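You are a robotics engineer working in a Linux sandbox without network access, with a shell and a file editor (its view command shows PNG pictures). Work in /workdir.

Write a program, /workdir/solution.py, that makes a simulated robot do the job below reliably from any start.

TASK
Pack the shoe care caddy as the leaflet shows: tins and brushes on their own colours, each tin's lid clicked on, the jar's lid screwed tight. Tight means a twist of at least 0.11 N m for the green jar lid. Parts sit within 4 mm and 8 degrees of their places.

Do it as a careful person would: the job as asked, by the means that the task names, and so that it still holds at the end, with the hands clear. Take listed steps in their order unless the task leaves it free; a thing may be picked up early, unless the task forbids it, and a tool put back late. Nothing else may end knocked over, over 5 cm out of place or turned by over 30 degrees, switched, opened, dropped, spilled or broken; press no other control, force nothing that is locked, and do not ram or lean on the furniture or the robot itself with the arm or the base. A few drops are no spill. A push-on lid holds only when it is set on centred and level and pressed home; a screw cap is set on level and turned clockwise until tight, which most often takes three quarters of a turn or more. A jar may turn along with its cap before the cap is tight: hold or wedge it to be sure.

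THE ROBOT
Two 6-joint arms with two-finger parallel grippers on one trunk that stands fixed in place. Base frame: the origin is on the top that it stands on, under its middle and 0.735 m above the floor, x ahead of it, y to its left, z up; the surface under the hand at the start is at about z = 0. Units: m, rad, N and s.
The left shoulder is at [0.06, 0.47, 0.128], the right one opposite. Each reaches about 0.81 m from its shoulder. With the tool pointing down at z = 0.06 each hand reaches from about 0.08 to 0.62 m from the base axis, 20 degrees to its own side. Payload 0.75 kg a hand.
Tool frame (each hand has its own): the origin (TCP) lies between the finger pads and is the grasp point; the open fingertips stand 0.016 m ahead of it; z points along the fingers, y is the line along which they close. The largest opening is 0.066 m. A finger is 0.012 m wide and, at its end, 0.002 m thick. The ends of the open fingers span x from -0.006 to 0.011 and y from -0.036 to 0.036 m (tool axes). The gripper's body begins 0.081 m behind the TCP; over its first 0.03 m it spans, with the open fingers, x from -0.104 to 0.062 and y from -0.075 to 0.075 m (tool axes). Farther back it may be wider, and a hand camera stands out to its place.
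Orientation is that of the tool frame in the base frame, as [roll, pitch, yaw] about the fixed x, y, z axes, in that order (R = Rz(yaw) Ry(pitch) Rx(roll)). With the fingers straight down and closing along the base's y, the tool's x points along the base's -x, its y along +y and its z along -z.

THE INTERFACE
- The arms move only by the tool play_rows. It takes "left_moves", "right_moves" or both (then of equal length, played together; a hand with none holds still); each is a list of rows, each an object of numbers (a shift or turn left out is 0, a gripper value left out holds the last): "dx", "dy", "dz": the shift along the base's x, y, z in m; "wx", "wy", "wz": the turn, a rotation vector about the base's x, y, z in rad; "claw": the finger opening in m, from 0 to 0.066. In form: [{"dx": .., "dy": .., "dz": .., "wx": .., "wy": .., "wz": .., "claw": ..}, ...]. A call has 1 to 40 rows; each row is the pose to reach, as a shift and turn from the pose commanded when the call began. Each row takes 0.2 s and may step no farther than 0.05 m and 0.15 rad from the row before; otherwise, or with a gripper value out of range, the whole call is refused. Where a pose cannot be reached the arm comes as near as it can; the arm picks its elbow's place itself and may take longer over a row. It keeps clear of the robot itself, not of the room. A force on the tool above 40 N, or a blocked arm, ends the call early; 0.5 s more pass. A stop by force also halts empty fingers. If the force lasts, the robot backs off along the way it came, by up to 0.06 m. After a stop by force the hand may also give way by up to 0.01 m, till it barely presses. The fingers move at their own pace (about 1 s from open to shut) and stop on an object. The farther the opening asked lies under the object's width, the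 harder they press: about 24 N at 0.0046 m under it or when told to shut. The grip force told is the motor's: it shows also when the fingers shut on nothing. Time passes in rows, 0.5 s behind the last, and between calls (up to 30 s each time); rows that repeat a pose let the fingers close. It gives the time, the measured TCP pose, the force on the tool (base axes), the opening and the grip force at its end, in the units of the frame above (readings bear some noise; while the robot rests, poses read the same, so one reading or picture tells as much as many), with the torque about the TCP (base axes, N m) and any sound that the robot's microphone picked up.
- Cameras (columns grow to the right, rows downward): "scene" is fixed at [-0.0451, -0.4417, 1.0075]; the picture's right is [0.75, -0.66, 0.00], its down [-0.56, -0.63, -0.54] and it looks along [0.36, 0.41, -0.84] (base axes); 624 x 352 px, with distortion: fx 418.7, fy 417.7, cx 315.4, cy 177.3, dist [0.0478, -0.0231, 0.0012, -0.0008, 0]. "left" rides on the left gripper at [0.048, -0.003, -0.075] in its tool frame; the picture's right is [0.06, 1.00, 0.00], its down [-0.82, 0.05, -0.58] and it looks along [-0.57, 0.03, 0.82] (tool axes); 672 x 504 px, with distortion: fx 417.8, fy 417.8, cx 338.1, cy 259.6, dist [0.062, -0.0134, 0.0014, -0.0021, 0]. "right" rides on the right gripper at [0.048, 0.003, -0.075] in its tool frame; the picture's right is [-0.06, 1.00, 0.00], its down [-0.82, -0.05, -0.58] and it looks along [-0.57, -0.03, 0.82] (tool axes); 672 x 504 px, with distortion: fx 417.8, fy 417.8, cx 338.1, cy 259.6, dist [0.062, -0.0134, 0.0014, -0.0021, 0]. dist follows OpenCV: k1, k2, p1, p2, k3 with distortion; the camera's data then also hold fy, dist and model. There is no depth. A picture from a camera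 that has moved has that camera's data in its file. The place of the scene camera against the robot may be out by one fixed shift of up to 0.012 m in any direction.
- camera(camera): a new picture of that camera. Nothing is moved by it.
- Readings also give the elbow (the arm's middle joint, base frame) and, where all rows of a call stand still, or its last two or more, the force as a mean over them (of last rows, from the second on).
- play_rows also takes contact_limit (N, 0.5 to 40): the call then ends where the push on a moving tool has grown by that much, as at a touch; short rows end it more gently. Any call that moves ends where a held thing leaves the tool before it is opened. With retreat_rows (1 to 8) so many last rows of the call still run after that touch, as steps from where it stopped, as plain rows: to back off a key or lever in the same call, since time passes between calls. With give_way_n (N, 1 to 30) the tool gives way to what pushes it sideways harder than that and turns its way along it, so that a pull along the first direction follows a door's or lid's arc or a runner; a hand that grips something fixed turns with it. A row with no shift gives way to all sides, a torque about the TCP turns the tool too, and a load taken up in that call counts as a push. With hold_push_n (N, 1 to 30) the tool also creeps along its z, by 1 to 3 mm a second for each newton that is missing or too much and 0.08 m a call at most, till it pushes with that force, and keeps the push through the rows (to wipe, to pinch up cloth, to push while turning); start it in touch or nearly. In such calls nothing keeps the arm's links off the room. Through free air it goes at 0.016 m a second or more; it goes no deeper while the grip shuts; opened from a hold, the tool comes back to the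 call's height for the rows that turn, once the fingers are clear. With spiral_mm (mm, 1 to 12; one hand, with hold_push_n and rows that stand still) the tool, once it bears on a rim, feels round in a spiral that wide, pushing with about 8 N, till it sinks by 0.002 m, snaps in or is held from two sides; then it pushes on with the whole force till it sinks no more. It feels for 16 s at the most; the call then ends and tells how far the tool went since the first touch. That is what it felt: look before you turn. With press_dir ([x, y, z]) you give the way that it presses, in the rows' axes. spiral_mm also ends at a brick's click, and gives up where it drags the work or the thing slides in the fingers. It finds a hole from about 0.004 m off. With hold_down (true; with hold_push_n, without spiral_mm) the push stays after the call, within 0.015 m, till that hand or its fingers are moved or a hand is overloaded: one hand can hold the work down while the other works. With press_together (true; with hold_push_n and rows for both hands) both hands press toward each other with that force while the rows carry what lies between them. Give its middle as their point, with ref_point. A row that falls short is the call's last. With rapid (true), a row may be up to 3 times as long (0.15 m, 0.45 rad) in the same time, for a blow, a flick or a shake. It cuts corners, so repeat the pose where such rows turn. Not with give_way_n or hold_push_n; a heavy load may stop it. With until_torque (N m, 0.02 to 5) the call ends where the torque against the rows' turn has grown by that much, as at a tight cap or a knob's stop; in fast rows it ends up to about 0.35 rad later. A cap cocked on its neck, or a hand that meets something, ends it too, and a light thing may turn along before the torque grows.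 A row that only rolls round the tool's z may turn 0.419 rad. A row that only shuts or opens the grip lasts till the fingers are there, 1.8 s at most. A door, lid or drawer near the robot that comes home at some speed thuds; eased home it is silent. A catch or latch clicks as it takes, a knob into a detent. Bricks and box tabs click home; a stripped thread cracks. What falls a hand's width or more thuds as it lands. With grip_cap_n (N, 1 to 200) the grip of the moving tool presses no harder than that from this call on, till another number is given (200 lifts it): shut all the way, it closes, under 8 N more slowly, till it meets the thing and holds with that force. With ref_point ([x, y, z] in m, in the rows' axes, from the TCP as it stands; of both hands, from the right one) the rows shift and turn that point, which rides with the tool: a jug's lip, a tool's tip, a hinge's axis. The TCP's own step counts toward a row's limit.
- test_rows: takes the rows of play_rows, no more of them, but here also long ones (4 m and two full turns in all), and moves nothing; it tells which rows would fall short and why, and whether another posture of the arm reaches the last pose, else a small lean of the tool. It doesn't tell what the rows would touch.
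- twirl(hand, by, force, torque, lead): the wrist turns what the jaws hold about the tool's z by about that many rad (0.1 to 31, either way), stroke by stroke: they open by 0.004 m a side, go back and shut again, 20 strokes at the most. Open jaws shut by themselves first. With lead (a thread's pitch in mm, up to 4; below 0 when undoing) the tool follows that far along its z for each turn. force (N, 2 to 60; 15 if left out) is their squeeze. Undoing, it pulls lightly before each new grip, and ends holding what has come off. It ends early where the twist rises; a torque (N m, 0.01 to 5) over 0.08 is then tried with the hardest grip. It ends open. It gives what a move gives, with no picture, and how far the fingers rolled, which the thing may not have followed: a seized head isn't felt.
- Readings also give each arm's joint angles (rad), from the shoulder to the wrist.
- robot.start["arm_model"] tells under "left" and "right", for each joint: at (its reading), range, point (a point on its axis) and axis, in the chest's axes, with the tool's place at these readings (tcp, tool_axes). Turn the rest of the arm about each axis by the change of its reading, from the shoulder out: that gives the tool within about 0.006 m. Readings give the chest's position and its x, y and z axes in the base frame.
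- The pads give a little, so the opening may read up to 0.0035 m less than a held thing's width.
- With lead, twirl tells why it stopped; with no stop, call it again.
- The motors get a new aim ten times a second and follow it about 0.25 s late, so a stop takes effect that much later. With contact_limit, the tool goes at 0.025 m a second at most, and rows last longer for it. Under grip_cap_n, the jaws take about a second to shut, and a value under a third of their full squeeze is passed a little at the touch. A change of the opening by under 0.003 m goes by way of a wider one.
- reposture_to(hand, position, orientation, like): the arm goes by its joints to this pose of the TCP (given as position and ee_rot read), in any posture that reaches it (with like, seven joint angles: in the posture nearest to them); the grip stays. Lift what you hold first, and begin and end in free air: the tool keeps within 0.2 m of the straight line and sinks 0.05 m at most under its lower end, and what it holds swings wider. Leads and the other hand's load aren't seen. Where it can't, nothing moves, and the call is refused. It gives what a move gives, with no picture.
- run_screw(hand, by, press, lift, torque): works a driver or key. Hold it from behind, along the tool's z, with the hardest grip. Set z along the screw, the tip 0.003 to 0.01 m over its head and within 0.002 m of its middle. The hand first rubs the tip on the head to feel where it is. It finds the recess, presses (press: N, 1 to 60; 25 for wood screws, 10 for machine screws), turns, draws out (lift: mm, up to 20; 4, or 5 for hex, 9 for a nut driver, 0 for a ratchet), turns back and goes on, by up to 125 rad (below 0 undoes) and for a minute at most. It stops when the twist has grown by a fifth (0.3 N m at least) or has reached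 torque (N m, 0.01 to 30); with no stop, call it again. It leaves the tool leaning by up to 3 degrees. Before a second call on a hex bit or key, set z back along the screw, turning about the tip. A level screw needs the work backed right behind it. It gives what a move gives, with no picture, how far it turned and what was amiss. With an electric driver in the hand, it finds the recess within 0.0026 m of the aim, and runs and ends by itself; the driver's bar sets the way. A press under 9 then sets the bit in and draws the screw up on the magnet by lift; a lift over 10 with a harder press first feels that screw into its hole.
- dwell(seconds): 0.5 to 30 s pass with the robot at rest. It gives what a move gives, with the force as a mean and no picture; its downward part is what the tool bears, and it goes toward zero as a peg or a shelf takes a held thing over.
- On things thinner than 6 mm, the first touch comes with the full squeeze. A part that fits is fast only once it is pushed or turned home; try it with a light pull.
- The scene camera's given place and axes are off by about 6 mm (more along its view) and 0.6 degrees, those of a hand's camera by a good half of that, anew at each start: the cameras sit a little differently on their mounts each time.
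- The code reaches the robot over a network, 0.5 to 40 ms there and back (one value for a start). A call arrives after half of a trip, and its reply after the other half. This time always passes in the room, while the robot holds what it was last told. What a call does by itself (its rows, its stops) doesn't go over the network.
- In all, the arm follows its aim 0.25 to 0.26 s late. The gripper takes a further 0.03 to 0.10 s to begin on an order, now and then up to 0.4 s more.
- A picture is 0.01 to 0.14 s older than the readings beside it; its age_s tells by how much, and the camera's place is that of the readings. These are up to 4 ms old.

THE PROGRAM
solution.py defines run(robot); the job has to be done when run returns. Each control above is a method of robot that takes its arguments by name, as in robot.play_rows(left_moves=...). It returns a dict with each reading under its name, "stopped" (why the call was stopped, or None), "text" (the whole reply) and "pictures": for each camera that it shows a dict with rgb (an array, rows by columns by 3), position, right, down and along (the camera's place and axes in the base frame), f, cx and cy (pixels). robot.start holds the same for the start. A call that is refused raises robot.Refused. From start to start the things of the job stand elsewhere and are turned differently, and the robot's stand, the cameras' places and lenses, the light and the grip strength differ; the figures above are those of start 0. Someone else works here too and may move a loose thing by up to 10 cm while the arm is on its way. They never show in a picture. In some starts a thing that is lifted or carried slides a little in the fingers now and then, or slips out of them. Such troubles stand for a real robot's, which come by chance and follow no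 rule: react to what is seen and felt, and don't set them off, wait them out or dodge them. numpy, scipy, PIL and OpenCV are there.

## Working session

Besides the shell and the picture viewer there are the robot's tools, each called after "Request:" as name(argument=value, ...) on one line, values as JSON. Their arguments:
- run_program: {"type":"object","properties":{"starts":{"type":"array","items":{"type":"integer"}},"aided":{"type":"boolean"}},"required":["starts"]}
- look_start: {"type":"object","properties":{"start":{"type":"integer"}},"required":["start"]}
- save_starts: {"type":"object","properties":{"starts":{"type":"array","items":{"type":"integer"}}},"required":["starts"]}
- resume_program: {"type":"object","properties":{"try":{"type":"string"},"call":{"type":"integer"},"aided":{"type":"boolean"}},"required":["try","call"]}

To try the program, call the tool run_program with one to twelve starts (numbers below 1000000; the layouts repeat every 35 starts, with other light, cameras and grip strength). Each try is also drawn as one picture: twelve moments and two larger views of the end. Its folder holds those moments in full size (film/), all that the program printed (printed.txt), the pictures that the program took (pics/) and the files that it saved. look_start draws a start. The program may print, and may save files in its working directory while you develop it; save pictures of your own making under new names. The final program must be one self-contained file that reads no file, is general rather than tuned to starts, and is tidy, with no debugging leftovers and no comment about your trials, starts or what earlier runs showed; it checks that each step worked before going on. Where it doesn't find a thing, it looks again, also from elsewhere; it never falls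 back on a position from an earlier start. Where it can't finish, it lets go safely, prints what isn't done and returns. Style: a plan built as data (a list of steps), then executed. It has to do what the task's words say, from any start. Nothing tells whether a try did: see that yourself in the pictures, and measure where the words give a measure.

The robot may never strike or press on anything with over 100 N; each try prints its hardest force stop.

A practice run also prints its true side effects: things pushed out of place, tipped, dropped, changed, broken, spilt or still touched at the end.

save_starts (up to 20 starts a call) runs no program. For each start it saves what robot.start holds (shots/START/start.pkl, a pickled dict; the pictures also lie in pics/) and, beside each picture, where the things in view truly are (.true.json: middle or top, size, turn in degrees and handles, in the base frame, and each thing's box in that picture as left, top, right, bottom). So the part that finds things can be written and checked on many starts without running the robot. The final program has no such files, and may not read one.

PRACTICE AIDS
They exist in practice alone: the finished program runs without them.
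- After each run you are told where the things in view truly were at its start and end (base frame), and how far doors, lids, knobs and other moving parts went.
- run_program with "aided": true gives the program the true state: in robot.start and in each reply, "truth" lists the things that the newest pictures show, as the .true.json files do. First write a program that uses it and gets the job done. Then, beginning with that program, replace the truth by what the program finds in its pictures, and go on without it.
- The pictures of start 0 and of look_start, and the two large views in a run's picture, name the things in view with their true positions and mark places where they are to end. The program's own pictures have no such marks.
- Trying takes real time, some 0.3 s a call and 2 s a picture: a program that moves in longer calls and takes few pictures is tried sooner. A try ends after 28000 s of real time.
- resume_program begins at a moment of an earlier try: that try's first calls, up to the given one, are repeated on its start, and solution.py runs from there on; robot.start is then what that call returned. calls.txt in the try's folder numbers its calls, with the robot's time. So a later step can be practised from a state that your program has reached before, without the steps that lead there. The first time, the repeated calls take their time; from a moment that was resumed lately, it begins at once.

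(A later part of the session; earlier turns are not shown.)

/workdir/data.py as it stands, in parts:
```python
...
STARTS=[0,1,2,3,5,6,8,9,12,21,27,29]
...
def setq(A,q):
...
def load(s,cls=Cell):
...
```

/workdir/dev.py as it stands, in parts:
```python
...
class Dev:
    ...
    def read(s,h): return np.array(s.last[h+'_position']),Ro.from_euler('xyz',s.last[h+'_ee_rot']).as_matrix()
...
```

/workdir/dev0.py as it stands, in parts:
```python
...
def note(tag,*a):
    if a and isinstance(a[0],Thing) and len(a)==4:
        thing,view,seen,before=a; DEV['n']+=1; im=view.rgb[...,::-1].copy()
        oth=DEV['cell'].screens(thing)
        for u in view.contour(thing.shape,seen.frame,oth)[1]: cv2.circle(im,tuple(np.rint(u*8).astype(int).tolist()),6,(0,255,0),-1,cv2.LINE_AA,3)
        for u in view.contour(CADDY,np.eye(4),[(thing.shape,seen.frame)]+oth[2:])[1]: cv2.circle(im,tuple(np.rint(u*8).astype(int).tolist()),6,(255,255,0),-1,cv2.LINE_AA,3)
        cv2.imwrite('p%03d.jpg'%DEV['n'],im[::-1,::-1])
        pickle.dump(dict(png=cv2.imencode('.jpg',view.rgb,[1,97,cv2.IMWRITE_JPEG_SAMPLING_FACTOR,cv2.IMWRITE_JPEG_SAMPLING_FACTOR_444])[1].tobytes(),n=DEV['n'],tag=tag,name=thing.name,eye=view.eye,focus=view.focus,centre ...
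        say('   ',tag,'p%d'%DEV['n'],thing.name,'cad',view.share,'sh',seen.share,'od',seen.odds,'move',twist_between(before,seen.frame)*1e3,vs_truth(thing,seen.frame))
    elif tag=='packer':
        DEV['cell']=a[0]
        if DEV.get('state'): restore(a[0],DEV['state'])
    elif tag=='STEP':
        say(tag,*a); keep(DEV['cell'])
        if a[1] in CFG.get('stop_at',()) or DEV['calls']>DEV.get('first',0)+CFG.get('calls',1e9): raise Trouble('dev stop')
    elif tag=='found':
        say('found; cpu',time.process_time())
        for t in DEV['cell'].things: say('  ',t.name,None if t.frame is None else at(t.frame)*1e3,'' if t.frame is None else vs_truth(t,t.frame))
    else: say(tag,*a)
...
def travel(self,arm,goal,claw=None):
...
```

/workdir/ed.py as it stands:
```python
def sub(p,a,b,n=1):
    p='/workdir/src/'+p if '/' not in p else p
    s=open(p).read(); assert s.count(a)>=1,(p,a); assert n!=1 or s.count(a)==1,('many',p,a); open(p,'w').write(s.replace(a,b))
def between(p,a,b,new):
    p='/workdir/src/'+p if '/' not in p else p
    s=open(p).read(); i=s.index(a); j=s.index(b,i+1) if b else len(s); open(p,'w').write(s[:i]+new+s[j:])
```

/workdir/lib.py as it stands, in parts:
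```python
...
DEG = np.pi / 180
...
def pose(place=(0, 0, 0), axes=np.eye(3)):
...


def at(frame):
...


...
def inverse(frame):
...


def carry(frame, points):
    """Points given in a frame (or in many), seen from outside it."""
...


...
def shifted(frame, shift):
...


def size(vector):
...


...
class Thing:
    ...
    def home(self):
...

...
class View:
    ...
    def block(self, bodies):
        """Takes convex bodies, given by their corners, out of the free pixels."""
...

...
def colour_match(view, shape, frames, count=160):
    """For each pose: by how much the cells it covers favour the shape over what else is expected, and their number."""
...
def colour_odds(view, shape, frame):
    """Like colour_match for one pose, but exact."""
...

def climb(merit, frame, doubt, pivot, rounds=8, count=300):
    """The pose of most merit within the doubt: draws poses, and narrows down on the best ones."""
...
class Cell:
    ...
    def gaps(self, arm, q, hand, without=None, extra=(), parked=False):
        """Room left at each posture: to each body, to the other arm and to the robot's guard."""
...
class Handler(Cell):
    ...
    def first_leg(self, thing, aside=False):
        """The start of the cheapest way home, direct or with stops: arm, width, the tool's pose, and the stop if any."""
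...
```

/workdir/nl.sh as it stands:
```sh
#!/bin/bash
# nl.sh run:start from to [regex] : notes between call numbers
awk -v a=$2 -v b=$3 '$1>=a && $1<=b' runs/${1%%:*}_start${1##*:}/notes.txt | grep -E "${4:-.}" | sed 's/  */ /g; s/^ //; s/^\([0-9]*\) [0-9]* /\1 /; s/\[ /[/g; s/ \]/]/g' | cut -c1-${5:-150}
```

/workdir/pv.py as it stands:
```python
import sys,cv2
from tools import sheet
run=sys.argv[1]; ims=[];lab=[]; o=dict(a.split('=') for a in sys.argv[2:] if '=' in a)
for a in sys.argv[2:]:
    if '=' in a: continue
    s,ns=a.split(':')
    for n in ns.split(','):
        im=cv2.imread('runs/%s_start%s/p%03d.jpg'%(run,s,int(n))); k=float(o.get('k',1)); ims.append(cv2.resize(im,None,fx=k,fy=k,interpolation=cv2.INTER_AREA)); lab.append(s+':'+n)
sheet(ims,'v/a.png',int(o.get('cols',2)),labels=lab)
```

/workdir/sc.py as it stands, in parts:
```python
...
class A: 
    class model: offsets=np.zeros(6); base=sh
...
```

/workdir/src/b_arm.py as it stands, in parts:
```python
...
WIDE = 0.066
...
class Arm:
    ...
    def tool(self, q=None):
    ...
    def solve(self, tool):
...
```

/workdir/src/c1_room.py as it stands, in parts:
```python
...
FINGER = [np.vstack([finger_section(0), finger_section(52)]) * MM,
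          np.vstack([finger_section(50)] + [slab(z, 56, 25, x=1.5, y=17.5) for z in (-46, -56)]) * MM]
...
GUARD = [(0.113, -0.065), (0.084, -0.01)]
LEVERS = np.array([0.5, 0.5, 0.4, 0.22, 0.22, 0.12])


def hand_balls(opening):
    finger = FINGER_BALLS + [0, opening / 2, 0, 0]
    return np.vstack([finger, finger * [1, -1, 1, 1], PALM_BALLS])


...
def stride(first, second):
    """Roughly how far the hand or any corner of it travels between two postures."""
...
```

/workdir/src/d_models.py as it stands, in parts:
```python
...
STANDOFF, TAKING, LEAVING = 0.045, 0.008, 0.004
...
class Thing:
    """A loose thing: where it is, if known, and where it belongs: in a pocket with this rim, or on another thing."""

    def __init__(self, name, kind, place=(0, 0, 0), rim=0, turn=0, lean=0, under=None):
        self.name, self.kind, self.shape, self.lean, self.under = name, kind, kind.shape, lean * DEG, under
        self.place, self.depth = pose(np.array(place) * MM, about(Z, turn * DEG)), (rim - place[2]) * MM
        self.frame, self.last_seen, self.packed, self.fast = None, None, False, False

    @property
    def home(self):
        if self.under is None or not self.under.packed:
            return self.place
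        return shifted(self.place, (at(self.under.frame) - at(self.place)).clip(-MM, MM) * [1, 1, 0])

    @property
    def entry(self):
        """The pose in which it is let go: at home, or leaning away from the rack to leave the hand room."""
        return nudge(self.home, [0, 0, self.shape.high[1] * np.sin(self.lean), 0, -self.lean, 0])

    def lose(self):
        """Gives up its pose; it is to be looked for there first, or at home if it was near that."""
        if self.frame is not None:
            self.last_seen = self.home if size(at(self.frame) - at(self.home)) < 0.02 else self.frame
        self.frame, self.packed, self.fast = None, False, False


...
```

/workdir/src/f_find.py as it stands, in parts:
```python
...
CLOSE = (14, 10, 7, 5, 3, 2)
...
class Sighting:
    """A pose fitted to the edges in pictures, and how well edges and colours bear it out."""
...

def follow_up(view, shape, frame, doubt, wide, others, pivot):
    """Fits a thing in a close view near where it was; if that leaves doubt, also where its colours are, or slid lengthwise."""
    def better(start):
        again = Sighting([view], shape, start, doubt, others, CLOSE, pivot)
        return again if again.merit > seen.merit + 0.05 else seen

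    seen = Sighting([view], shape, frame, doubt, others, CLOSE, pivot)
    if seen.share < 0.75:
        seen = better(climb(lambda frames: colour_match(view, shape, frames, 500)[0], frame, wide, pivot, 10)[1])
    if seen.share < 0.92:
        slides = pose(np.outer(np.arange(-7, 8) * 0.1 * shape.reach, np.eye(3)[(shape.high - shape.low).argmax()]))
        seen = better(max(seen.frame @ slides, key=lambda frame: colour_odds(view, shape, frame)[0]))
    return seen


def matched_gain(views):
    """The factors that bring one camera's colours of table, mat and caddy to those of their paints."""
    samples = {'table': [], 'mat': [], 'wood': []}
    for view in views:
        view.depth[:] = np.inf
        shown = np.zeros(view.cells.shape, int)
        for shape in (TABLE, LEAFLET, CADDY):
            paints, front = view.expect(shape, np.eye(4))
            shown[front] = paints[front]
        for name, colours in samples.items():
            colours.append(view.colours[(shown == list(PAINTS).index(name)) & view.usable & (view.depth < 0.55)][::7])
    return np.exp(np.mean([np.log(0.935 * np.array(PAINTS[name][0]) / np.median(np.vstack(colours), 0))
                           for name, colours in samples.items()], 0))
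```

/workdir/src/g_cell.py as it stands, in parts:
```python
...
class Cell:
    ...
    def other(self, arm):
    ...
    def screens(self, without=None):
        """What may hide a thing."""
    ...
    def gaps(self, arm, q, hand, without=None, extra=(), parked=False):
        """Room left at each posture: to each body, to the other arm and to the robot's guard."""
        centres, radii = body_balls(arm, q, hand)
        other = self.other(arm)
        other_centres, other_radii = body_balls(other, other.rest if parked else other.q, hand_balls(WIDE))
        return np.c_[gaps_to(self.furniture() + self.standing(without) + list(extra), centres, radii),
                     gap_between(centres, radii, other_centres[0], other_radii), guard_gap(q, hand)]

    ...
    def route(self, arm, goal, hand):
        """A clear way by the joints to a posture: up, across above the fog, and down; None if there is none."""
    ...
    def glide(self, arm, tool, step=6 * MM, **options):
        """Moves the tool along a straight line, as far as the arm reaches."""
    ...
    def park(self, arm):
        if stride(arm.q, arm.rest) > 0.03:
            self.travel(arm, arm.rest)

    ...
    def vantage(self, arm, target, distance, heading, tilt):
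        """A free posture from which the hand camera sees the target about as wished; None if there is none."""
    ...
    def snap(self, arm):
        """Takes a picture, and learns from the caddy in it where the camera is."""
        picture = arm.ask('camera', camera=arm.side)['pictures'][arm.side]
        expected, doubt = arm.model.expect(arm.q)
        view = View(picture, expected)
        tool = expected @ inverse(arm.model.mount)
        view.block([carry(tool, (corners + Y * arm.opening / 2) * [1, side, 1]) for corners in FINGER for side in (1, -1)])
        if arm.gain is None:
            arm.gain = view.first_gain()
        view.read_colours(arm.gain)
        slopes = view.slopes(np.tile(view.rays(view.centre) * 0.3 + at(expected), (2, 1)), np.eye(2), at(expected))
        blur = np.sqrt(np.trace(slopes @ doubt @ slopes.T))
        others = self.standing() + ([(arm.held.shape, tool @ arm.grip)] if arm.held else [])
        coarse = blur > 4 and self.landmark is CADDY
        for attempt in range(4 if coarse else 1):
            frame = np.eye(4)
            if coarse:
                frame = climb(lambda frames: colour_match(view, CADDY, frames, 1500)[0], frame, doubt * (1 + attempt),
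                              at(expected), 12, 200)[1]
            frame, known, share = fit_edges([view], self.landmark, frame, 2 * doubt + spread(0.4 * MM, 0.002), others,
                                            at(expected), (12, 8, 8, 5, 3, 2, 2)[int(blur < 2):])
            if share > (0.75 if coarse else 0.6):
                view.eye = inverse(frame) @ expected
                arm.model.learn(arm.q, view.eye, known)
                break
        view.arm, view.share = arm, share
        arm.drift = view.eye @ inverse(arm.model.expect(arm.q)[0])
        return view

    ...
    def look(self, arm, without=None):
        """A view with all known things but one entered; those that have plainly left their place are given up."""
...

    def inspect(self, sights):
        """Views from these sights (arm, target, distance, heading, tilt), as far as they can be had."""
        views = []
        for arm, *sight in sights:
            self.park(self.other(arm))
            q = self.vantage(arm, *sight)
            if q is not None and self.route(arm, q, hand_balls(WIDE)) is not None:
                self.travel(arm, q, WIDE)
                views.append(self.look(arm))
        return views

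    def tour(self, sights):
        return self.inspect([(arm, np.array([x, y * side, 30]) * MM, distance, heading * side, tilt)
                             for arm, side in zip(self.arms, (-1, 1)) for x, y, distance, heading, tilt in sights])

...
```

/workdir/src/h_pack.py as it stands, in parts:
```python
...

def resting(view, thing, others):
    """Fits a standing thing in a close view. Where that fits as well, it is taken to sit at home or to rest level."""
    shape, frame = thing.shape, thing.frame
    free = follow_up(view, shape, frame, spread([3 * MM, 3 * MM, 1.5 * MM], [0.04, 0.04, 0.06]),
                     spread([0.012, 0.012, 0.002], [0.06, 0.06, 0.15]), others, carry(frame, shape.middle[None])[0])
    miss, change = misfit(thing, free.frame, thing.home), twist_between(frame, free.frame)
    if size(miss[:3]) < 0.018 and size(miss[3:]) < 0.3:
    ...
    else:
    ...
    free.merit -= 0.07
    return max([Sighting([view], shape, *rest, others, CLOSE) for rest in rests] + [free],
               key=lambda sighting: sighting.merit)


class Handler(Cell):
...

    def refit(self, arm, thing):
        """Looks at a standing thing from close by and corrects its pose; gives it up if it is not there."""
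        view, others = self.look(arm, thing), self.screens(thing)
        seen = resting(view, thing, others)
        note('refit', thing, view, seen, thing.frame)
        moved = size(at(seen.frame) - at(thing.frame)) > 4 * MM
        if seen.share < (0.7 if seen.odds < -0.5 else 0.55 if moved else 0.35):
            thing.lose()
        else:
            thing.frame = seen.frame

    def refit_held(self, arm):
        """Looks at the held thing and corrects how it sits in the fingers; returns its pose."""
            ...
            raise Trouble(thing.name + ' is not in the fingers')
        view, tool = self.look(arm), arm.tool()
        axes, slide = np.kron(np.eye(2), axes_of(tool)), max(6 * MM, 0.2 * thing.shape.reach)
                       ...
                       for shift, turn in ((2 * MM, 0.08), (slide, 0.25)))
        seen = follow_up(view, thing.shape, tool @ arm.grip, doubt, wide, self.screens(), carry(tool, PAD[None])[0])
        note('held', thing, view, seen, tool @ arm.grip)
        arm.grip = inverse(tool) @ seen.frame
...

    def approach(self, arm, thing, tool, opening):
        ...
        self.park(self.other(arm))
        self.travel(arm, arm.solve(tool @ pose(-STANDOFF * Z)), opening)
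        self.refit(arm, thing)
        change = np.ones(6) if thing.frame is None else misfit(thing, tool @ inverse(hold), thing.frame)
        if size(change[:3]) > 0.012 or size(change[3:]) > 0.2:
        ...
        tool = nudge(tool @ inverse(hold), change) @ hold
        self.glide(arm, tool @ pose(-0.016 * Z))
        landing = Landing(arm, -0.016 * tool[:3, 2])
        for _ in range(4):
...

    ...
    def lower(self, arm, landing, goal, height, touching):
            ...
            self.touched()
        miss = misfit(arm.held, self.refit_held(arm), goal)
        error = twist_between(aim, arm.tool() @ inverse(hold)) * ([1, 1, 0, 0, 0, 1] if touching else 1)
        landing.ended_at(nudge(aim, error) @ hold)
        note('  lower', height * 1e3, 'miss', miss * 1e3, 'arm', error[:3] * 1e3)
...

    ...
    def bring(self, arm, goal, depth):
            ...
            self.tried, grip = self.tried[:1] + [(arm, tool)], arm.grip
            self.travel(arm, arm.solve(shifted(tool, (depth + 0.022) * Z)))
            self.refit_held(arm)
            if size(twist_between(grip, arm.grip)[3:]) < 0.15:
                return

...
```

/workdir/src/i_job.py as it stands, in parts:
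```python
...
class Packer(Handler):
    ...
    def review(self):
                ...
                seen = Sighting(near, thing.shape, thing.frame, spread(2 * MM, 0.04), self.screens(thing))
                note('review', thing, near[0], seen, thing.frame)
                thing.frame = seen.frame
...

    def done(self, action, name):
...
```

```bash
cd /workdir && ./nl.sh 027:39 0 340 . 165 | grep -v "^158 \(red\|blue\|yell\|jar\|black\|beige\)"; ./nl.sh 027:39 340 600 'LEG|TROUBLE|STEP|horn|closed' 165
```

```text
158 found; cpu 50.95
158 block [94.4 -285. 8.3] err [0.4 0. 0.3] tilt 0/0
158 first dauber None 
158 second dauber None 
158 horn [94.3 -340.4 12.3] err [0.2 0.2 0.2] tilt 3/2
158 eraser [63.2 -426.3 7.9] err [0.2 -0.3 -0.1] tilt 0/0
158 stick [-14. -350.1 8.1] err [0. -0. 0.1] tilt 0/0
158 STEP place first dauber
267 LEG first dauber left 0.20 from [75.1 69.2 22.3] z [-0. -0.4 -100.] to home
270 refit p1 first dauber cad 0.84 sh 0.68 od 2.44 move [-0.1 -0.3 0. 0.2 0.2 6.1] err [-0.1 0.1 0.3] tilt 0/0
274 at grip [0.2 0.2 -1.9 -1.5 0.5 -3.8]
275 closed 23.00 25.00 32.90
278 held p2 first dauber cad 0.76 sh 0.70 od 1.77 move [-0. 0.4 0. 3.6 -10. -1.1] err [-1. 0.4 -4.] tilt 6/6
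279 STOPPED stopped in row 3 (left hand): the force on the tool passed its limit at 44 N (the readings are from after the 
279 TROUBLE stopped in row 3 (left hand): the force on the tool passed its limit at 44 N (the readings are from after the stop); the commanded pose is now the measur
281 held p3 first dauber cad 0.80 sh 0.74 od 2.07 move [2.2 0.2 3.7 0.3 -14.3 -1.] err [-0.7 0.3 -1.1] tilt 6/6
283 held p4 first dauber cad 0.98 sh 0.81 od 2.41 move [-0. -0. 1.1 -3.1 0.2 -0.] err [0.3 0.4 0.1] tilt 3/3
285 held p5 first dauber cad 0.96 sh 0.80 od 2.33 move [0. 0.1 0.1 0.2 -0.3 0.1] err [0.7 0.3 0.4] tilt 0/0
285 lower 6.00 miss [-0.6 -0.4 -5.4 -2.4 -0.5 0.] arm [0.6 0.3 -0.7]
287 held p6 first dauber cad 0.00 sh 0.79 od 2.44 move [-0.1 1.2 -0. 12.5 0.9 1.5] err [0.8 -0.6 0.2] tilt 0/0
287 lower -1.50 miss [-0.8 0.2 -0.2 -7.7 0.1 0.] arm [0.9 -1.4 0.]
290 refit p7 first dauber cad 1.00 sh 0.67 od 2.67 move [-0.5 0.4 -0.2 -8.2 0.4 -2.9] err [-0.6 0.2 0.] tilt 0/0
290 STEP place first dauber
290 LEG first dauber left 0.20 from [-224.6 60.2 0.] z [-0. -0.1 -100.] to home
292 refit p8 first dauber cad 0.00 sh 0.63 od 2.74 move [0.4 -0.5 -0. -0.3 0.3 12.2] err [-0.2 -0.2 0.] tilt 0/0
294 at grip [0.8 0.4 0. -0.2 2.6 4.8]
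295 closed 23.80 25.00 33.60
298 TROUBLE first dauber is not in the fingers
299 STEP place first dauber
300 SOUND thud
307 LEG first dauber left 2.69 from [143.6 161.6 14.7] z [26.8 -35.5 -89.6] to home
309 refit p9 first dauber cad 0.93 sh 0.78 od 2.29 move [0.1 0.4 -0.1 1.2 0.9 4.4] err [0.3 0.3 -0.1] tilt 86/86
311 at grip [-0.4 0.2 -0.6 -1.2 2.8 2.7]
312 closed 24.10 25.00 33.20
315 held p10 first dauber cad 0.83 sh 0.80 od 1.64 move [-3.7 -21.1 2.3 -207.6 40.9 47.9] err [0.2 0.5 0.1] tilt 12/12
318 held p11 first dauber cad 0.80 sh 0.44 od 1.45 move [2.6 0.8 -0.5 11.2 -19.9 -1.2] err [-7. -3.6 -2.] tilt 3/9
320 held p12 first dauber cad 0.79 sh 0.34 od 0.73 move [1.2 0.5 -1.8 8. -11.8 0.2] err [-12. -10. -6.5] tilt 1/19
320 lower 38.00 miss [-1.9 -0.5 -35.5 -9. 17.5 0.] arm [0.7 -0. -0.7]
322 held p13 first dauber cad 0.80 sh 0.45 od 0.24 move [1.4 -6.4 6. -158.6 43.4 -14.6] err [-10.7 -12.4 -3.] tilt 10/24
322 lower 27.00 miss [-1. 6.9 -34.8 165. -43.5 0.] arm [-0.4 -0.5 0.]
324 held p14 first dauber cad 0.87 sh 0.41 od 0.55 move [42. 60.1 46. 912.8 -611.9 -20.6] err [3.8 7.8 11.2] tilt 63/35
324 lower 38.00 miss [-43.1 -59.9 -84.6 -917.1 606.1 0.] arm [1. -0.2 0.6]
326 held p15 first dauber cad 0.67 sh 0.33 od -0.88 move [19.3 17.7 -34.9 417.5 -300.9 17.3] err [14.9 9.8 17.7] tilt 30/0
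326 lower 38.00 miss [-29.7 -26.3 -24.5 -387.2 342. 0.] arm [10.4 8.6 21.4]
328 held p16 first dauber cad 0.83 sh 0.33 od 0.24 move [-0.3 3.6 62.1 399.7 -253.2 -8.8] err [-12.8 -17.6 5.3] tilt 56/9
328 lower 38.00 miss [-29.4 -29.7 -86.3 -777.9 592.7 0.] arm [29.6 26.1 -13.8]
330 held p17 first dauber cad 0.93 sh 0.38 od 0.47 move [1.4 2.5 1.2 19.3 -11. 2.9] err [-11.3 -16.1 6.2] tilt 57/9
330 lower 27.00 miss [-31.8 -32.8 -87.7 -793.6 595.5 0.] arm [30.4 30.2 0.]
330 TROUBLE first dauber does not go in
332 held p18 first dauber cad 0.49 sh 0.35 od 0.38 move [0.3 0.1 1.2 4.1 -2.6 -2.6] err [-10. -12.9 -13.2] tilt 113/54
335 held p19 first dauber cad 1.00 sh 0.40 od 2.49 move [0.6 0.3 0.2 -3.5 6.4 0.8] err [-3.8 -4. -19.1] tilt 173/125
337 held p20 first dauber cad 1.00 sh 0.38 od 2.37 move [0.6 0.3 0.3 -1.7 4.5 -0.6] err [-2.9 -4.5 -19.8] tilt 172/124
337 lower 6.00 miss [-1.4 -2.4 -7.2 -0.7 -5.2 0.8] arm [0.9 2.1 0.9]
339 held p21 first dauber cad 1.00 sh 0.38 od 2.41 move [0.2 0.1 0.2 -0.4 1.3 -0.3] err [-2.4 -4.2 -19.4] tilt 172/124
339 lower -1.50 miss [0.3 -1. 2.5 2.3 -3.1 0.4] arm [-0.4 0.9 -0.]
340 SOUND thud
342 STEP place first dauber
348 LEG first dauber left 2.09 from [-241.1 -119.7 7.9] z [-58.2 -18.9 -79.1] to home
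355 closed 24.10 25.00 33.20
378 TROUBLE first dauber does not go in
389 STEP place first dauber
389 LEG first dauber left 3.37 from [-184.8 91.1 9.2] z [68. 1.8 -73.3] to [-270. 100. 0.]
396 closed 11.50 13.00 33.00
410 LEG first dauber left 0.45 from [-270.7 99. 1.3] z [-0.1 -0.1 -100.] to home
415 closed 24.10 25.00 33.40
430 TROUBLE first dauber does not go in
442 STEP place second dauber
442 LEG second dauber left 0.21 from [73.2 127.4 22.2] z [-1.3 -0.4 -100.] to home
449 closed 24.10 25.00 33.70
463 STEP place horn
463 LEG horn right 1.57 from [94.3 -340.4 12.3] z [3.4 71.2 -70.1] to home
466 refit p67 horn cad 0.00 sh 0.68 od 0.14 move [-1.4 12.1 -2.7 55.5 27.5 2.8] err [0.4 8.9 -2.5] tilt 4/2
466 TROUBLE horn is not where it was
466 STEP place horn
475 LEG horn right 1.57 from [95.4 -338.3 13.2] z [4.5 70.5 -70.8] to home
478 refit p68 horn cad 0.00 sh 0.78 od -0.55 move [0.9 -0.1 -0. -0.2 3.1 14.1] err [1.7 2.8 1.1] tilt 3/2
481 closed 5.80 6.00 33.10
484 held p69 horn cad 1.00 sh 0.80 od -0.28 move [-1. -2. -0.3 -31.8 12.8 -1.7] err [0.5 2.2 -0.1] tilt 3/1
486 held p70 horn cad 0.99 sh 0.72 od -0.50 move [0. 0.9 -0.2 11.3 -1. 4.6] err [0.6 3. -0.4] tilt 1/2
488 held p71 horn cad 0.98 sh 0.78 od -0.55 move [-0.2 -1.2 0.3 -14.7 2.3 -0.1] err [1. 2.4 -0.4] tilt 0/2
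490 held p72 horn cad 0.99 sh 0.59 od -0.55 move [0.1 0.3 -0.3 4.3 -1.4 3.] err [1.2 2.4 -0.8] tilt 1/2
492 held p73 horn cad 0.98 sh 0.72 od -0.53 move [0.1 0.1 -0.2 1.9 -1.1 2.1] err [1. 2.5 -1.2] tilt 0/2
494 held p74 horn cad 0.98 sh 0.70 od -0.71 move [0.3 1. 0.2 11.7 -1.9 1.5] err [0.7 3.2 -0.8] tilt 1/2
496 held p75 horn cad 0.94 sh 0.85 od -0.77 move [1. 2.9 1.1 32. -8. -4.4] err [0.6 2.8 0.7] tilt 3/4
499 refit p76 horn cad 0.99 sh 0.85 od -0.74 move [0.6 0.6 0. -48.8 -0.6 -2.5] err [1.2 3.3 0.7] tilt 1/0
499 STEP place eraser
```

```bash
cd /workdir && python3 pv.py 027 39:67,68,70,75 cols=2 k=1
```

```text
(no output)
```

View /workdir/v/a.png

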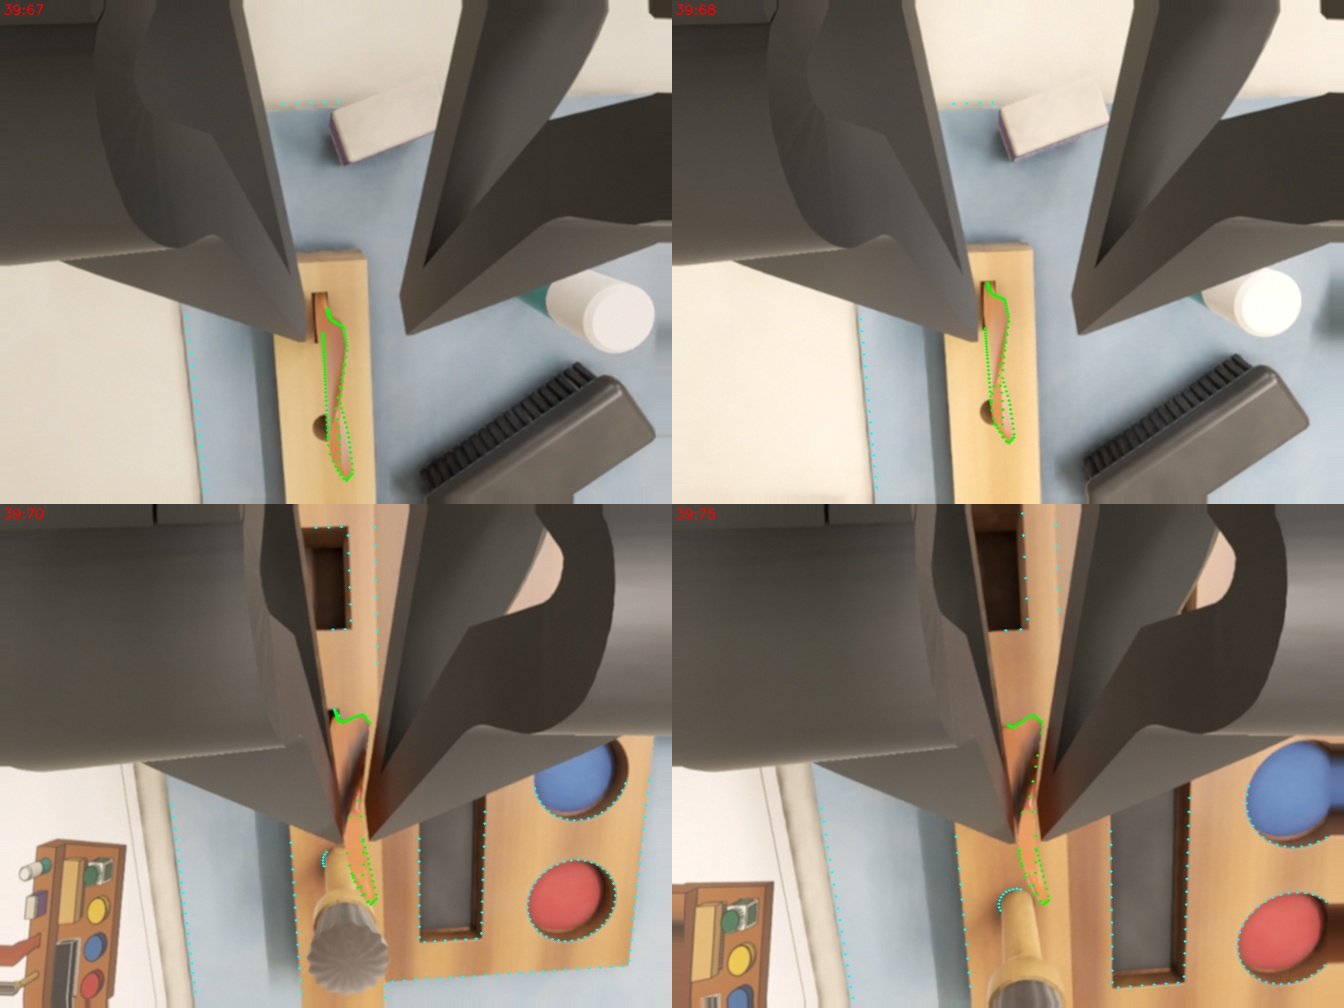

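```bash
cd /workdir && cat src/e_vision.py
```

```text
# ---------------------------------------------------------------- pictures

SWELL = 0.5


def spread(shift, turn):
    """Covariance of a pose that is in doubt by these amounts."""
    return np.diag(np.r_[np.broadcast_to(shift, 3), np.broadcast_to(turn, 3)] ** 2.0)


def picture_pose(picture):
    axes = np.array([picture['right'], picture['down'], picture['along']]).T
    return pose(picture['position'], spin(unspin(axes)))


class View:
    """A picture without lens distortion, the pose of its camera and the pixels that the hand leaves free."""

    def __init__(self, picture, eye):
        self.focus = np.array([picture['f'], picture.get('fy', picture['f'])])
        self.centre = np.array([picture['cx'], picture['cy']])
        self.size = np.array(picture['rgb'].shape[1::-1])
        lens = np.vstack([np.c_[np.diag(self.focus), self.centre], Z])
        maps = cv2.initUndistortRectifyMap(lens, np.array(picture.get('dist', [0] * 5), float), None, lens,
                                           tuple(self.size), cv2.CV_32FC1)
        self.rgb = cv2.remap(picture['rgb'], *maps, cv2.INTER_CUBIC, borderMode=cv2.BORDER_REPLICATE)
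        self.free = np.all([(part > 3) & (part < end - 4) for part, end in zip(maps, self.size)], 0)
        self.eye = eye

    def silhouette(self, points):
        return cv2.convexHull(np.rint(np.clip(self.project(points)[0], -9000, 9000)).astype(np.int32))

    def block(self, bodies):
        """Takes convex bodies, given by their corners, out of the free pixels."""
        mask = np.zeros(self.free.shape, np.uint8)
        for corners in bodies:
            cv2.fillConvexPoly(mask, self.silhouette(corners), 1)
        self.free &= cv2.dilate(mask, np.ones((15, 15), np.uint8)) == 0

    def first_gain(self):
        """The factors that make the lighter pixels look like the table."""
        pixels = self.rgb[self.free][::7].astype(float)
        low, high = np.percentile(pixels.sum(1), [82, 95])
        return 0.96 * np.array(PAINTS['table'][0]) / np.median(pixels[(pixels.sum(1) >= low) & (pixels.sum(1) <= high)], 0)

    def read_colours(self, gain):
        """Sorts the pixels, four at a time, by colour; until told better, bare table is expected everywhere."""
        self.colours = cv2.resize(self.rgb, None, fx=0.5, fy=0.5, interpolation=cv2.INTER_AREA)
        self.cells, self.usable = colour_cells(self.colours * np.float32(gain)), self.free[::2, ::2]
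        self.ground = LOG_GROUNDS[0][self.cells]
        self.depth = np.full(self.cells.shape, np.inf, np.float32)

    def layer(self, shape, frame):
        """The paint and the depth that a shape would show in each colour cell."""
        paints, depths = np.zeros(self.cells.shape, int), np.full(self.cells.shape, np.inf, np.float32)
        for part in shape.parts:
            pixels, depth = self.project(carry(frame, part.corners))
            low, high = (pixels.min(0), pixels.max(0) + 2) if depth.min() > 5 * MM else (0 * self.size, self.size)
            (left, top), (right, bottom) = (np.clip([low, high], 0, self.size) / 2).astype(int)
            if depth.max() < 0.02 or left == right or top == bottom:
                continue
            box, normals = np.s_[top:bottom, left:right], part.planes[:, :3] @ axes_of(frame).T
            heights = part.planes[:, 3] + normals @ (at(self.eye) - at(frame))
            rays = self.rays(2 * np.mgrid[left:right, top:bottom].T + 0.5).reshape(-1, 3)
            rates = np.float32(normals / -heights[:, None]) @ np.float32(rays.T)
            enter, leave = rates[heights > 0].min(0, initial=1e3), rates[heights < 0].max(0, initial=1e-3)
            hits = np.where(enter > leave, 1 / np.maximum(enter, 1e-3), np.inf).reshape(bottom - top, -1)
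            paints[box][hits < depths[box]] = part.paint
            depths[box] = np.minimum(depths[box], hits)
        return paints, depths

    def expect(self, shape, frame):
        """Enters a shape into what the picture is expected to show."""
        paints, depths = self.layer(shape, frame)
        front = depths < self.depth
        self.depth[front], self.ground[front] = depths[front], LOG_GROUNDS[paints[front], self.cells[front]]
        return paints, front

    def furnish(self, bodies, searching):
        """Enters the furniture. In a search, the table may also have any colour that is common on it, as from a sheen."""
        table = np.zeros(self.cells.shape, bool)
        for shape, frame in bodies:
            table[self.expect(shape, frame)[1]] = shape is TABLE
        if searching:
            common = colour_chances(self.cells[table & self.usable], self.usable.sum())
            self.ground[table] = np.log(np.exp(self.ground[table]) + 0.7 * common[self.cells[table]])

    def project(self, points):
        local = (points - at(self.eye)) @ axes_of(self.eye)
        return local[..., :2] / np.maximum(local[..., 2:], 5 * MM) * self.focus + self.centre, local[..., 2]

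    def rays(self, pixels):
        flat = (pixels - self.centre) / self.focus
        return np.concatenate([flat, np.ones_like(flat[..., :1])], -1) @ axes_of(self.eye).T

    def shows(self, points):
        pixels, depth = self.project(points)
        cells = np.clip(np.rint(pixels), 0, self.size - 1).astype(int)
        inside = ((pixels > 3) & (pixels < self.size - 4)).all(-1) & (depth > 0.02)
        return inside & self.free[cells[..., 1], cells[..., 0]]

    def contour(self, shape, frame, others=()):
        """Visible edge points of a shape: places, pixels, normals in the picture, pixel lengths, signs of outward."""
        rows = shape.outline(carry(inverse(frame), at(self.eye)[None])[0])
        points = carry(frame, rows[:, :3])
        keep = self.shows(points)
        for other, place in others:
            back = inverse(place)
            keep[keep] = ~other.hides(carry(back, points[keep]), carry(back, at(self.eye)[None])[0], 0.3 * MM)
        points, rows = points[keep], rows[keep]
        pixels = self.project(points)[0]
        step, out = (self.project(points + way @ axes_of(frame).T * 1e-4)[0] - pixels
                     for way in (rows[:, 3:6], rows[:, 6:9] + rows[:, 9:12]))
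        normals = unit(step[:, ::-1] * [1, -1])
        return points, pixels, normals, size(step) * rows[:, 12] / 1e-4, rows[:, 13] * np.sign((normals * out).sum(1))

    def nearest_edges(self, pixels, normals, reach):
        """How far along its normal each pixel finds an edge; nan where there is none."""
        steps = np.arange(-reach - 1.5, reach + 1.6, 0.5)
        spots = (pixels[:, None] + normals[:, None] * steps[:, None]).astype(np.float32)
        profile = sum(cv2.remap(self.rgb, spots + side * np.float32(normals[:, None, ::-1] * [1, -1]), None,
                                cv2.INTER_LINEAR).astype(np.float32) for side in (-1, 0, 1)) / 3
        profile = cv2.GaussianBlur(profile, (7, 1), 1.2)
        slope, steps = size(profile[:, 4:] - profile[:, :-4]) / 2, steps[3:-3]
        before, here, after = slope[:, :-2], slope[:, 1:-1], slope[:, 2:]
        peaks = (here > before) & (here >= after) & (here > 3)
        merit = peaks * np.minimum(here, 14) * np.exp(-1.6 * (steps / reach) ** 2)
        pick = np.arange(len(pixels)), merit.argmax(1)
        fine = 0.25 * (before - after)[pick] / np.minimum((before - 2 * here + after)[pick], -1e-6)
        return np.where(merit[pick] > 0, steps[pick[1]] + fine, np.nan)

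    def slopes(self, points, normals, pivot):
        """How many pixels edge points move along their normals under a twist about the pivot."""
        local = (points - at(self.eye)) @ axes_of(self.eye)
        flat = normals * self.focus / local[:, 2:]
        push = np.c_[flat, -(flat * local[:, :2]).sum(1) / local[:, 2]] @ axes_of(self.eye).T
        return np.c_[push, np.cross(points - pivot, push)]


def turned(frame, twist, pivot):
    return shifted(pose(axes=spin(twist[..., 3:])) @ shifted(frame, -pivot), pivot + twist[..., :3])


def fit_edges(views, shape, frame, doubt, others=(), pivot=None, reaches=(5, 3, 2, 2)):
    """Moves a shape until its edges lie on those of the pictures, as far as doubt allows.

    Light on its rims may make a thing look a little fatter or slimmer; that is fitted as a seventh unknown.
    Returns the pose, what the pictures alone know of it (an information matrix) and the share of edges found.
    """
    pivot = carry(frame, shape.middle[None])[0] if pivot is None else pivot
    prior, total, known, share = block_diag(np.linalg.inv(doubt), SWELL ** -2), np.zeros(7), np.zeros((7, 7)), 0.0
    for reach in reaches:
        rows = []
        for view in views:
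            points, pixels, normals, lengths, outward = view.contour(shape, turned(frame, total[:6], pivot), others)
            if len(points) > 7:
                rows.append(np.c_[view.nearest_edges(pixels, normals, reach) - total[6] * outward, lengths,
                                  view.slopes(points, normals, pivot + total[:3]), outward])
        if not rows:
            break
        rows, step = np.vstack(rows), np.zeros(7)
        found, gaps, lengths, slopes = np.isfinite(rows[:, 0]), np.nan_to_num(rows[:, 0]), rows[:, 1], rows[:, 2:]
        for scale in reach * np.array([0.6, 0.3, 0.2]):
            weights = found * np.minimum(lengths / 8, 1) / (scale ** 2 + (gaps - slopes @ step) ** 2)
            known = slopes.T @ (slopes * weights[:, None]) / 3
            step = np.linalg.solve(known + prior, slopes.T @ (weights * gaps) / 3 - prior @ total)
        total = total + step
        share = lengths @ (found & (np.abs(gaps - slopes @ step) < 1)) / lengths.sum()
    return turned(frame, total[:6], pivot), known[:6, :6], share


# ---------------------------------------------------------------- colours

CELLS = (14, 32, 32)


def colour_cells(rgb):
    """Index of each colour in a table over lightness and two hues."""
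    logs = np.log(np.minimum(rgb, 260) + np.float32(12))
    hues = np.arcsinh((logs[..., ::2] - logs[..., 1:2]) / 0.15) * 5.5 + 16
    light = np.clip((logs.mean(-1) - 2.9) * 5, 0, 13).astype(np.int32)
    hues = np.clip(hues, 0, 31).astype(np.int32)
    return (light * 32 + hues[..., 0]) * 32 + hues[..., 1]


def colour_chances(cells, total):
    counts = np.bincount(cells.ravel(), minlength=np.prod(CELLS)).reshape(CELLS)
    return gaussian_filter(counts / total, 0.6, mode='nearest').ravel().astype(np.float32)


def paint_chances(colour, light, shade, gloss, tint, count=40000):
    """How a paint may look, in light and shadow and with white glints on it."""
    dice = np.random.default_rng(0)
    dim = dice.normal(0, light, (count, 1)) - shade * dice.exponential(1, (count, 1)) ** 1.5
    lit = (colour * np.exp(dim + dice.normal(0, tint, (count, 3)))) ** 2.2
    glint = gloss * dice.exponential(1, (count, 1)) ** 3 * np.array(GLINT) ** 2.2
    return colour_chances(colour_cells(np.abs((lit + glint) ** (1 / 2.2) + dice.normal(0, 1.5, (count, 3)))), count)


CHANCES = np.array([paint_chances(*paint) for paint in PAINTS.values()])
LOG_CHANCES = np.log(CHANCES + 0.03 * CHANCES[0] + 1e-5)
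TELLING = np.array([0.2 if name in ('white', 'grey') else 1.0 for name in PAINTS])
LOG_GROUNDS = np.log(CHANCES + 0.05 * CHANCES[0] + 0.3 * CHANCES[3:].mean(0) + 1e-5)
LOG_GROUNDS[0] = LOG_GROUNDS[[list(PAINTS).index(name) for name in ('any', 'table', 'white', 'black', 'soot')]].max(0)


def colour_match(view, shape, frames, count=160):
    """For each pose: by how much the cells it covers favour the shape over what else is expected, and their number."""
    pick = slice(0, None, len(shape.skin) // count + 1)
    local = (inverse(view.eye) @ frames).astype(np.float32)
    x, y, z = np.tensordot(local[:, :3], np.float32(np.c_[shape.skin[pick], np.ones(len(shape.skin))[pick]].T), 1) \
        .swapaxes(0, 1)
    depth = np.maximum(z, 0.01)
    facing = at(inverse(local)) @ shape.normals[pick].T - (shape.skin * shape.normals)[pick].sum(1)
    column, row = ((side / depth * np.float32(view.focus[i] / 2) + np.float32(view.centre[i] / 2 + 0.25))
                   .clip(0, view.size[i] // 2 - 1).astype(np.int32) for i, side in enumerate((x, y)))
    index = row * view.cells.shape[1] + column
    odds = np.clip(LOG_CHANCES[shape.paints[pick], view.cells.take(index)] - view.ground.take(index), -2, 3)
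    shown = view.usable.take(index) & (depth < view.depth.take(index) + 6 * MM) & (facing > 0)
    areas = shown * facing / depth ** 3 * (TELLING[shape.paints[pick]] * pick.step
                                           * (0.75 * shape.spacing * view.focus[0]) ** 2)
    return np.array([(odds * areas).sum(1), areas.sum(1)])


def colour_odds(view, shape, frame):
    """Like colour_match for one pose, but exact."""
    paints, depths = view.layer(shape, frame)
    front = (depths < view.depth) & view.usable
    odds, weights = LOG_CHANCES[paints[front], view.cells[front]] - view.ground[front], TELLING[paints[front]]
    return np.array([np.clip(odds, -2, 3) @ weights, weights.sum()])


def climb(merit, frame, doubt, pivot, rounds=8, count=300):
    """The pose of most merit within the doubt: draws poses, and narrows down on the best ones."""
    dice, mean, cloud = np.random.default_rng(0), np.zeros(6), doubt
    prior, best = np.linalg.inv(doubt), (-np.inf, frame)
    for _ in range(rounds):
        twists = np.vstack([mean, mean + dice.normal(size=(count, 6)) @ np.linalg.cholesky(cloud).T])
        frames = turned(frame, twists, pivot)
        merits = np.where(((twists @ prior) * twists).sum(1) < 30, merit(frames), -np.inf)
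        order = np.argsort(-merits)[:count // 10]
        best = max(best, (merits[order[0]], frames[order[0]]), key=lambda entry: entry[0])
        steps = twists[order] - mean
        mean, cloud = mean + steps.mean(0), 0.8 * steps.T @ steps / len(steps) + 0.15 * cloud
    return best
```

```bash
cd /workdir && cat > e1.py <<'EOF'
from ed import *
between('f_find.py','def follow_up(','def matched_gain(','''def follow_up(views, shape, frame, doubt, wide, others, pivot):
    """Fits a thing in close views near where it was; if that leaves doubt, also where its colours are, or slid lengthwise."""
    def better(start):
        again = Sighting(views, shape, start, doubt, others, CLOSE, pivot)
        return again if again.merit > seen.merit + 0.05 else seen

    seen = Sighting(views, shape, frame, doubt, others, CLOSE, pivot)
    if seen.share < 0.75:
        seen = better(climb(lambda frames: sum(colour_match(view, shape, frames, 500)[0] for view in views),
                            frame, wide, pivot, 10)[1])
    if seen.share < 0.92:
        slides = pose(np.outer(np.arange(-7, 8) * 0.1 * shape.reach, np.eye(3)[(shape.high - shape.low).argmax()]))
        seen = better(max(seen.frame @ slides, key=lambda frame: sum(colour_odds(view, shape, frame)[0] for view in views)))
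    return seen


''')
sub('h_pack.py','''def resting(view, thing, others):
    """Fits a standing thing in a close view.''','''def edge_on(thing, hold):
    """Whether the camera of a hand that holds a thing so would see no more than its edge."""
    return np.ptp(thing.shape.corners @ hold[:3, 1]) < 0.012


def resting(views, thing, others):
    """Fits a standing thing in close views.''')
sub('h_pack.py','free = follow_up(view, shape','free = follow_up(views, shape')
sub('h_pack.py','[Sighting([view], shape, *rest, others, CLOSE)','[Sighting(views, shape, *rest, others, CLOSE)')
sub('h_pack.py','''    def refit(self, arm, thing):''','''    def face(self, arm, tool):
        """Brings a hand's camera, if it can, to look along the line on which a tool at this pose closes."""
        closing = tool[:3, 1] * np.sign(tool[:3, 1] @ (at(tool) - arm.model.base))
        return self.visit(arm, at(tool) - 0.04 * Z, 0.23, np.arctan2(closing[1], closing[0]) / DEG, 45)

    def looks(self, arm, thing):
        """Views of a thing by this arm and, if that is out to watch, by the other."""
        return [self.look(each, thing) for each in (arm, self.other(arm)) if each is arm or not each.parked]

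    def refit(self, arm, thing):''')
sub('h_pack.py','''        view, others = self.look(arm, thing), self.screens(thing)
        seen = resting(view, thing, others)
        note('refit', thing, view, seen, thing.frame)
''','''        seen = resting(self.looks(arm, thing), thing, self.screens(thing))
        note('refit', thing, seen, thing.frame)
''')
sub('h_pack.py','view, tool = self.look(arm), arm.tool()','views, tool = self.looks(arm, thing), arm.tool()')
sub('h_pack.py','seen = follow_up(view, thing.shape, tool','seen = follow_up(views, thing.shape, tool')
sub('h_pack.py',"note('held', thing, view, seen,","note('held', thing, seen,")
sub('i_job.py',"note('review', thing, near[0], seen,","note('review', thing, seen,")
sub('h_pack.py','''        self.travel(arm, arm.solve(tool @ pose(-STANDOFF * Z)), opening)
        self.refit(arm, thing)
''','''        aside = edge_on(thing, hold) and self.face(arm, tool)
        if not aside:
            self.travel(arm, arm.solve(tool @ pose(-STANDOFF * Z)), opening)
        self.refit(arm, thing)
''')
sub('h_pack.py','''        self.glide(arm, tool @ pose(-0.016 * Z))
''','''        if aside:
            self.travel(arm, arm.solve(tool @ pose(-STANDOFF * Z)), opening)
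        self.glide(arm, tool @ pose(-0.016 * Z))
''')
sub('h_pack.py','''            self.travel(arm, arm.solve(shifted(tool, (depth + 0.022) * Z)))
''','''            self.travel(arm, arm.solve(shifted(tool, (depth + 0.022) * Z)))
            if edge_on(arm.held, inverse(grip)) and self.other(arm).parked:
                self.face(self.other(arm), tool)
''')
sub('h_pack.py','''        self.refit_held(arm)
        askew''','''        self.refit_held(arm)
        self.park(self.other(arm))
        askew''')
sub('b_arm.py','''    @property
    def gripping(self):''','''    @property
    def parked(self):
        return size((self.q - self.rest) * LEVERS) < 0.03

    @property
    def gripping(self):''')
sub('c1_room.py' if 'LEVERS = ' in open('src/c1_room.py').read() else 'd_models.py','LEVERS = np.array([0.5, 0.5, 0.4, 0.22, 0.22, 0.12])\n','')
sub('g_cell.py','if stride(arm.q, arm.rest) > 0.03:','if not arm.parked:')
between('g_cell.py','    def inspect(','    def tour(','''    def visit(self, arm, *sight):
        """Takes a hand's camera to a sight (target, distance, heading, tilt); returns whether that could be done."""
        q = self.vantage(arm, *sight)
        if q is None or self.route(arm, q, hand_balls(WIDE)) is None:
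            return False
        self.travel(arm, q, WIDE)
        return True

    def inspect(self, sights):
        """Views from these sights, each led by its arm, as far as they can be had."""
        views = []
        for arm, *sight in sights:
            self.park(self.other(arm))
            if self.visit(arm, *sight):
                views.append(self.look(arm))
        return views

''')
sub('g_cell.py','''        view.block([carry(tool, (corners + Y * arm.opening / 2) * [1, side, 1]) for corners in FINGER for side in (1, -1)])
''','''        other = self.other(arm)
        view.block(fingers(tool, arm.opening) + (fingers(other.tool(), other.opening) if other.held else []))
''')
sub('c1_room.py','''def hand_balls(opening):''','''def fingers(tool, opening):
    """Corners of the convex pieces of both fingers."""
    return [carry(tool, (corners + Y * opening / 2) * [1, side, 1]) for corners in FINGER for side in (1, -1)]


def hand_balls(opening):''')
sub('./dev0.py','''isinstance(a[0],Thing) and len(a)==4:
        thing,view,seen,before=a; DEV['n']+=1; im=view.rgb[...,::-1].copy()
''','''isinstance(a[0],Thing) and len(a)==3:
      thing,seen,before=a
      for view in seen.views[:1 if tag=='review' else 2]:
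        DEV['n']+=1; im=view.rgb[...,::-1].copy()
''')
EOF
python3 e1.py; grep -n "^RUN_UP\|^COUNT\|^STIFFNESS" src/b_arm.py; head -30 src/b_arm.py
```

```text
7:COUNT = 0.00154
8:STIFFNESS = np.array([90.0, 300.0, 250.0, 80.0, 45.0, 12.0])
9:RUN_UP = np.array([8, 14, 12, 8, 8, 8]) * 1e-3
# ---------------------------------------------------------------- arms

UPPER_ARM = np.array([0.06, 0.0, 0.3])
FOREARM, HAND = 0.3, 0.2
FLANGE = np.array([[0.0, 0.0, 1.0], [0.0, 1.0, 0.0], [-1.0, 0.0, 0.0]])
REAL_JOINTS = [0, 1, 3, 4, 5, 6]
COUNT = 0.00154
STIFFNESS = np.array([90.0, 300.0, 250.0, 80.0, 45.0, 12.0])
RUN_UP = np.array([8, 14, 12, 8, 8, 8]) * 1e-3
WIDE = 0.066
CADDY_GUESS = np.array([0.33, 0.0, 0.0])


class Trouble(Exception):
    """A step did not go as meant; it may be tried anew."""


def chain(q):
    """Tool pose, elbow and wrist, all measured from the shoulder."""
    q = np.asarray(q)
    upper = about(Z, q[..., 0]) @ about(Y, q[..., 1])
    fore = upper @ about(Y, q[..., 2] - np.pi / 2)
    hand = fore @ about(X, q[..., 3]) @ about(Y, q[..., 4]) @ about(X, q[..., 5])
    elbow = upper @ UPPER_ARM
    wrist = elbow + FOREARM * fore[..., 0]
    return pose(wrist + HAND * hand[..., 0], hand @ FLANGE), elbow, wrist


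def unchain(tool):
    """Elbow-up joint angles for tool poses measured from the shoulder; nan where out of reach."""
```

```bash
cd /workdir && cat > e1.py <<'EOF'
from ed import *
sub('b_arm.py','WIDE = 0.066\n','LEVERS = np.array([0.5, 0.5, 0.4, 0.22, 0.22, 0.12])\nWIDE = 0.066\n')
EOF
python3 e1.py; ./build.sh dev0.py; cat > p6.py <<'EOF'
from data import *
import lib,time
lib.note=lambda *a:None
P=pickle.load(open('poses.pkl','rb'))
for s in STARTS[:8]:
    C=load(s,Packer); by={t.name:t for t in C.things}
    for A in C.arms: setq(A,A.rest)
    for n,F in P[s]:
        th=by[n] if by[n].frame is None else by['second dauber']; th.frame=F
    for n in ('first dauber','second dauber'): by[n].frame=by[n].home
    th=by['horn']; A,w,T,stop,c=C.first_leg(th); L=C.other(A)
    C.travel=lambda arm,q,claw=None:setq(arm,q)
    ok=C.face(A,T); print(s,A.side,w,'%.1f'%c,T[:3,2]*100,'own eye',ok,(at(A.tool()@A.model.mount)-at(T))*1e3,end=' ')
    T2=th.home@inverse(th.frame)@T; th.frame=None; A.held=th; setq(A,A.solve(shifted(T2,.054*Z))); ok=C.face(L,T2); E=L.tool()@L.model.mount
    print('witness',ok,(at(E)-at(T2))*1e3,E[:3,2]*100,[C.gaps(A,A.solve(t),hand_balls(.006))[0,-2].round(3) for t in (shifted(T2,.07*Z),T2,T2@pose(-.045*Z))])
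EOF
OMP_NUM_THREADS=1 python3 p6.py | sed 's/np.float..//g'
```

```text
0 right 0.006 1.6 [  3.9  70.7 -70.6] own eye True [-162.5    8.7  122.6] witness True [-182.1   57.8  150.8] [ 75.1 -23.5 -61.8] [(0.03), (0.03), (0.03)]
1 right 0.006 1.6 [  3.1  71.4 -70. ] own eye True [-162.6    6.4  122.6] witness True [-190.8   -7.6  150.8] [ 78.6   3.4 -61.8] [(0.023), (0.03), (0.03)]
2 right 0.006 1.6 [  3.2  71.4 -69.9] own eye True [-162.6    6.3  122.6] witness True [-190.8   -8.3  150.8] [ 78.6   3.7 -61.7] [(0.026), (0.03), (0.03)]
3 right 0.006 1.6 [  3.8  71.1 -70.2] own eye True [-162.4    9.6  122.6] witness True [-190.8   -8.5  150.8] [ 78.6   3.8 -61.7] [(0.024), (0.03), (0.03)]
5 right 0.006 1.6 [  4.2  70.9 -70.4] own eye True [-162.5    8.6  122.6] witness True [-188.3   -7.1   91.9] [ 88.1   3.7 -47.2] [(0.017), (0.023), (0.03)]
6 right 0.006 1.6 [  4.1  71.  -70.3] own eye True [-162.5    8.2  122.6] witness True [-182.2   57.4  150.8] [ 75.1 -23.4 -61.7] [(0.03), (0.03), (0.03)]
8 right 0.006 1.6 [  3.4  71.5 -69.8] own eye True [-162.5    7.8  122.6] witness True [-190.8   -7.9  150.8] [ 78.6   3.5 -61.8] [(0.025), (0.03), (0.03)]
9 right 0.006 1.6 [  3.4  71.1 -70.3] own eye True [-162.5    7.3  122.6] witness True [-190.8   -8.   150.8] [ 78.6   3.5 -61.7] [(0.023), (0.03), (0.03)]
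```

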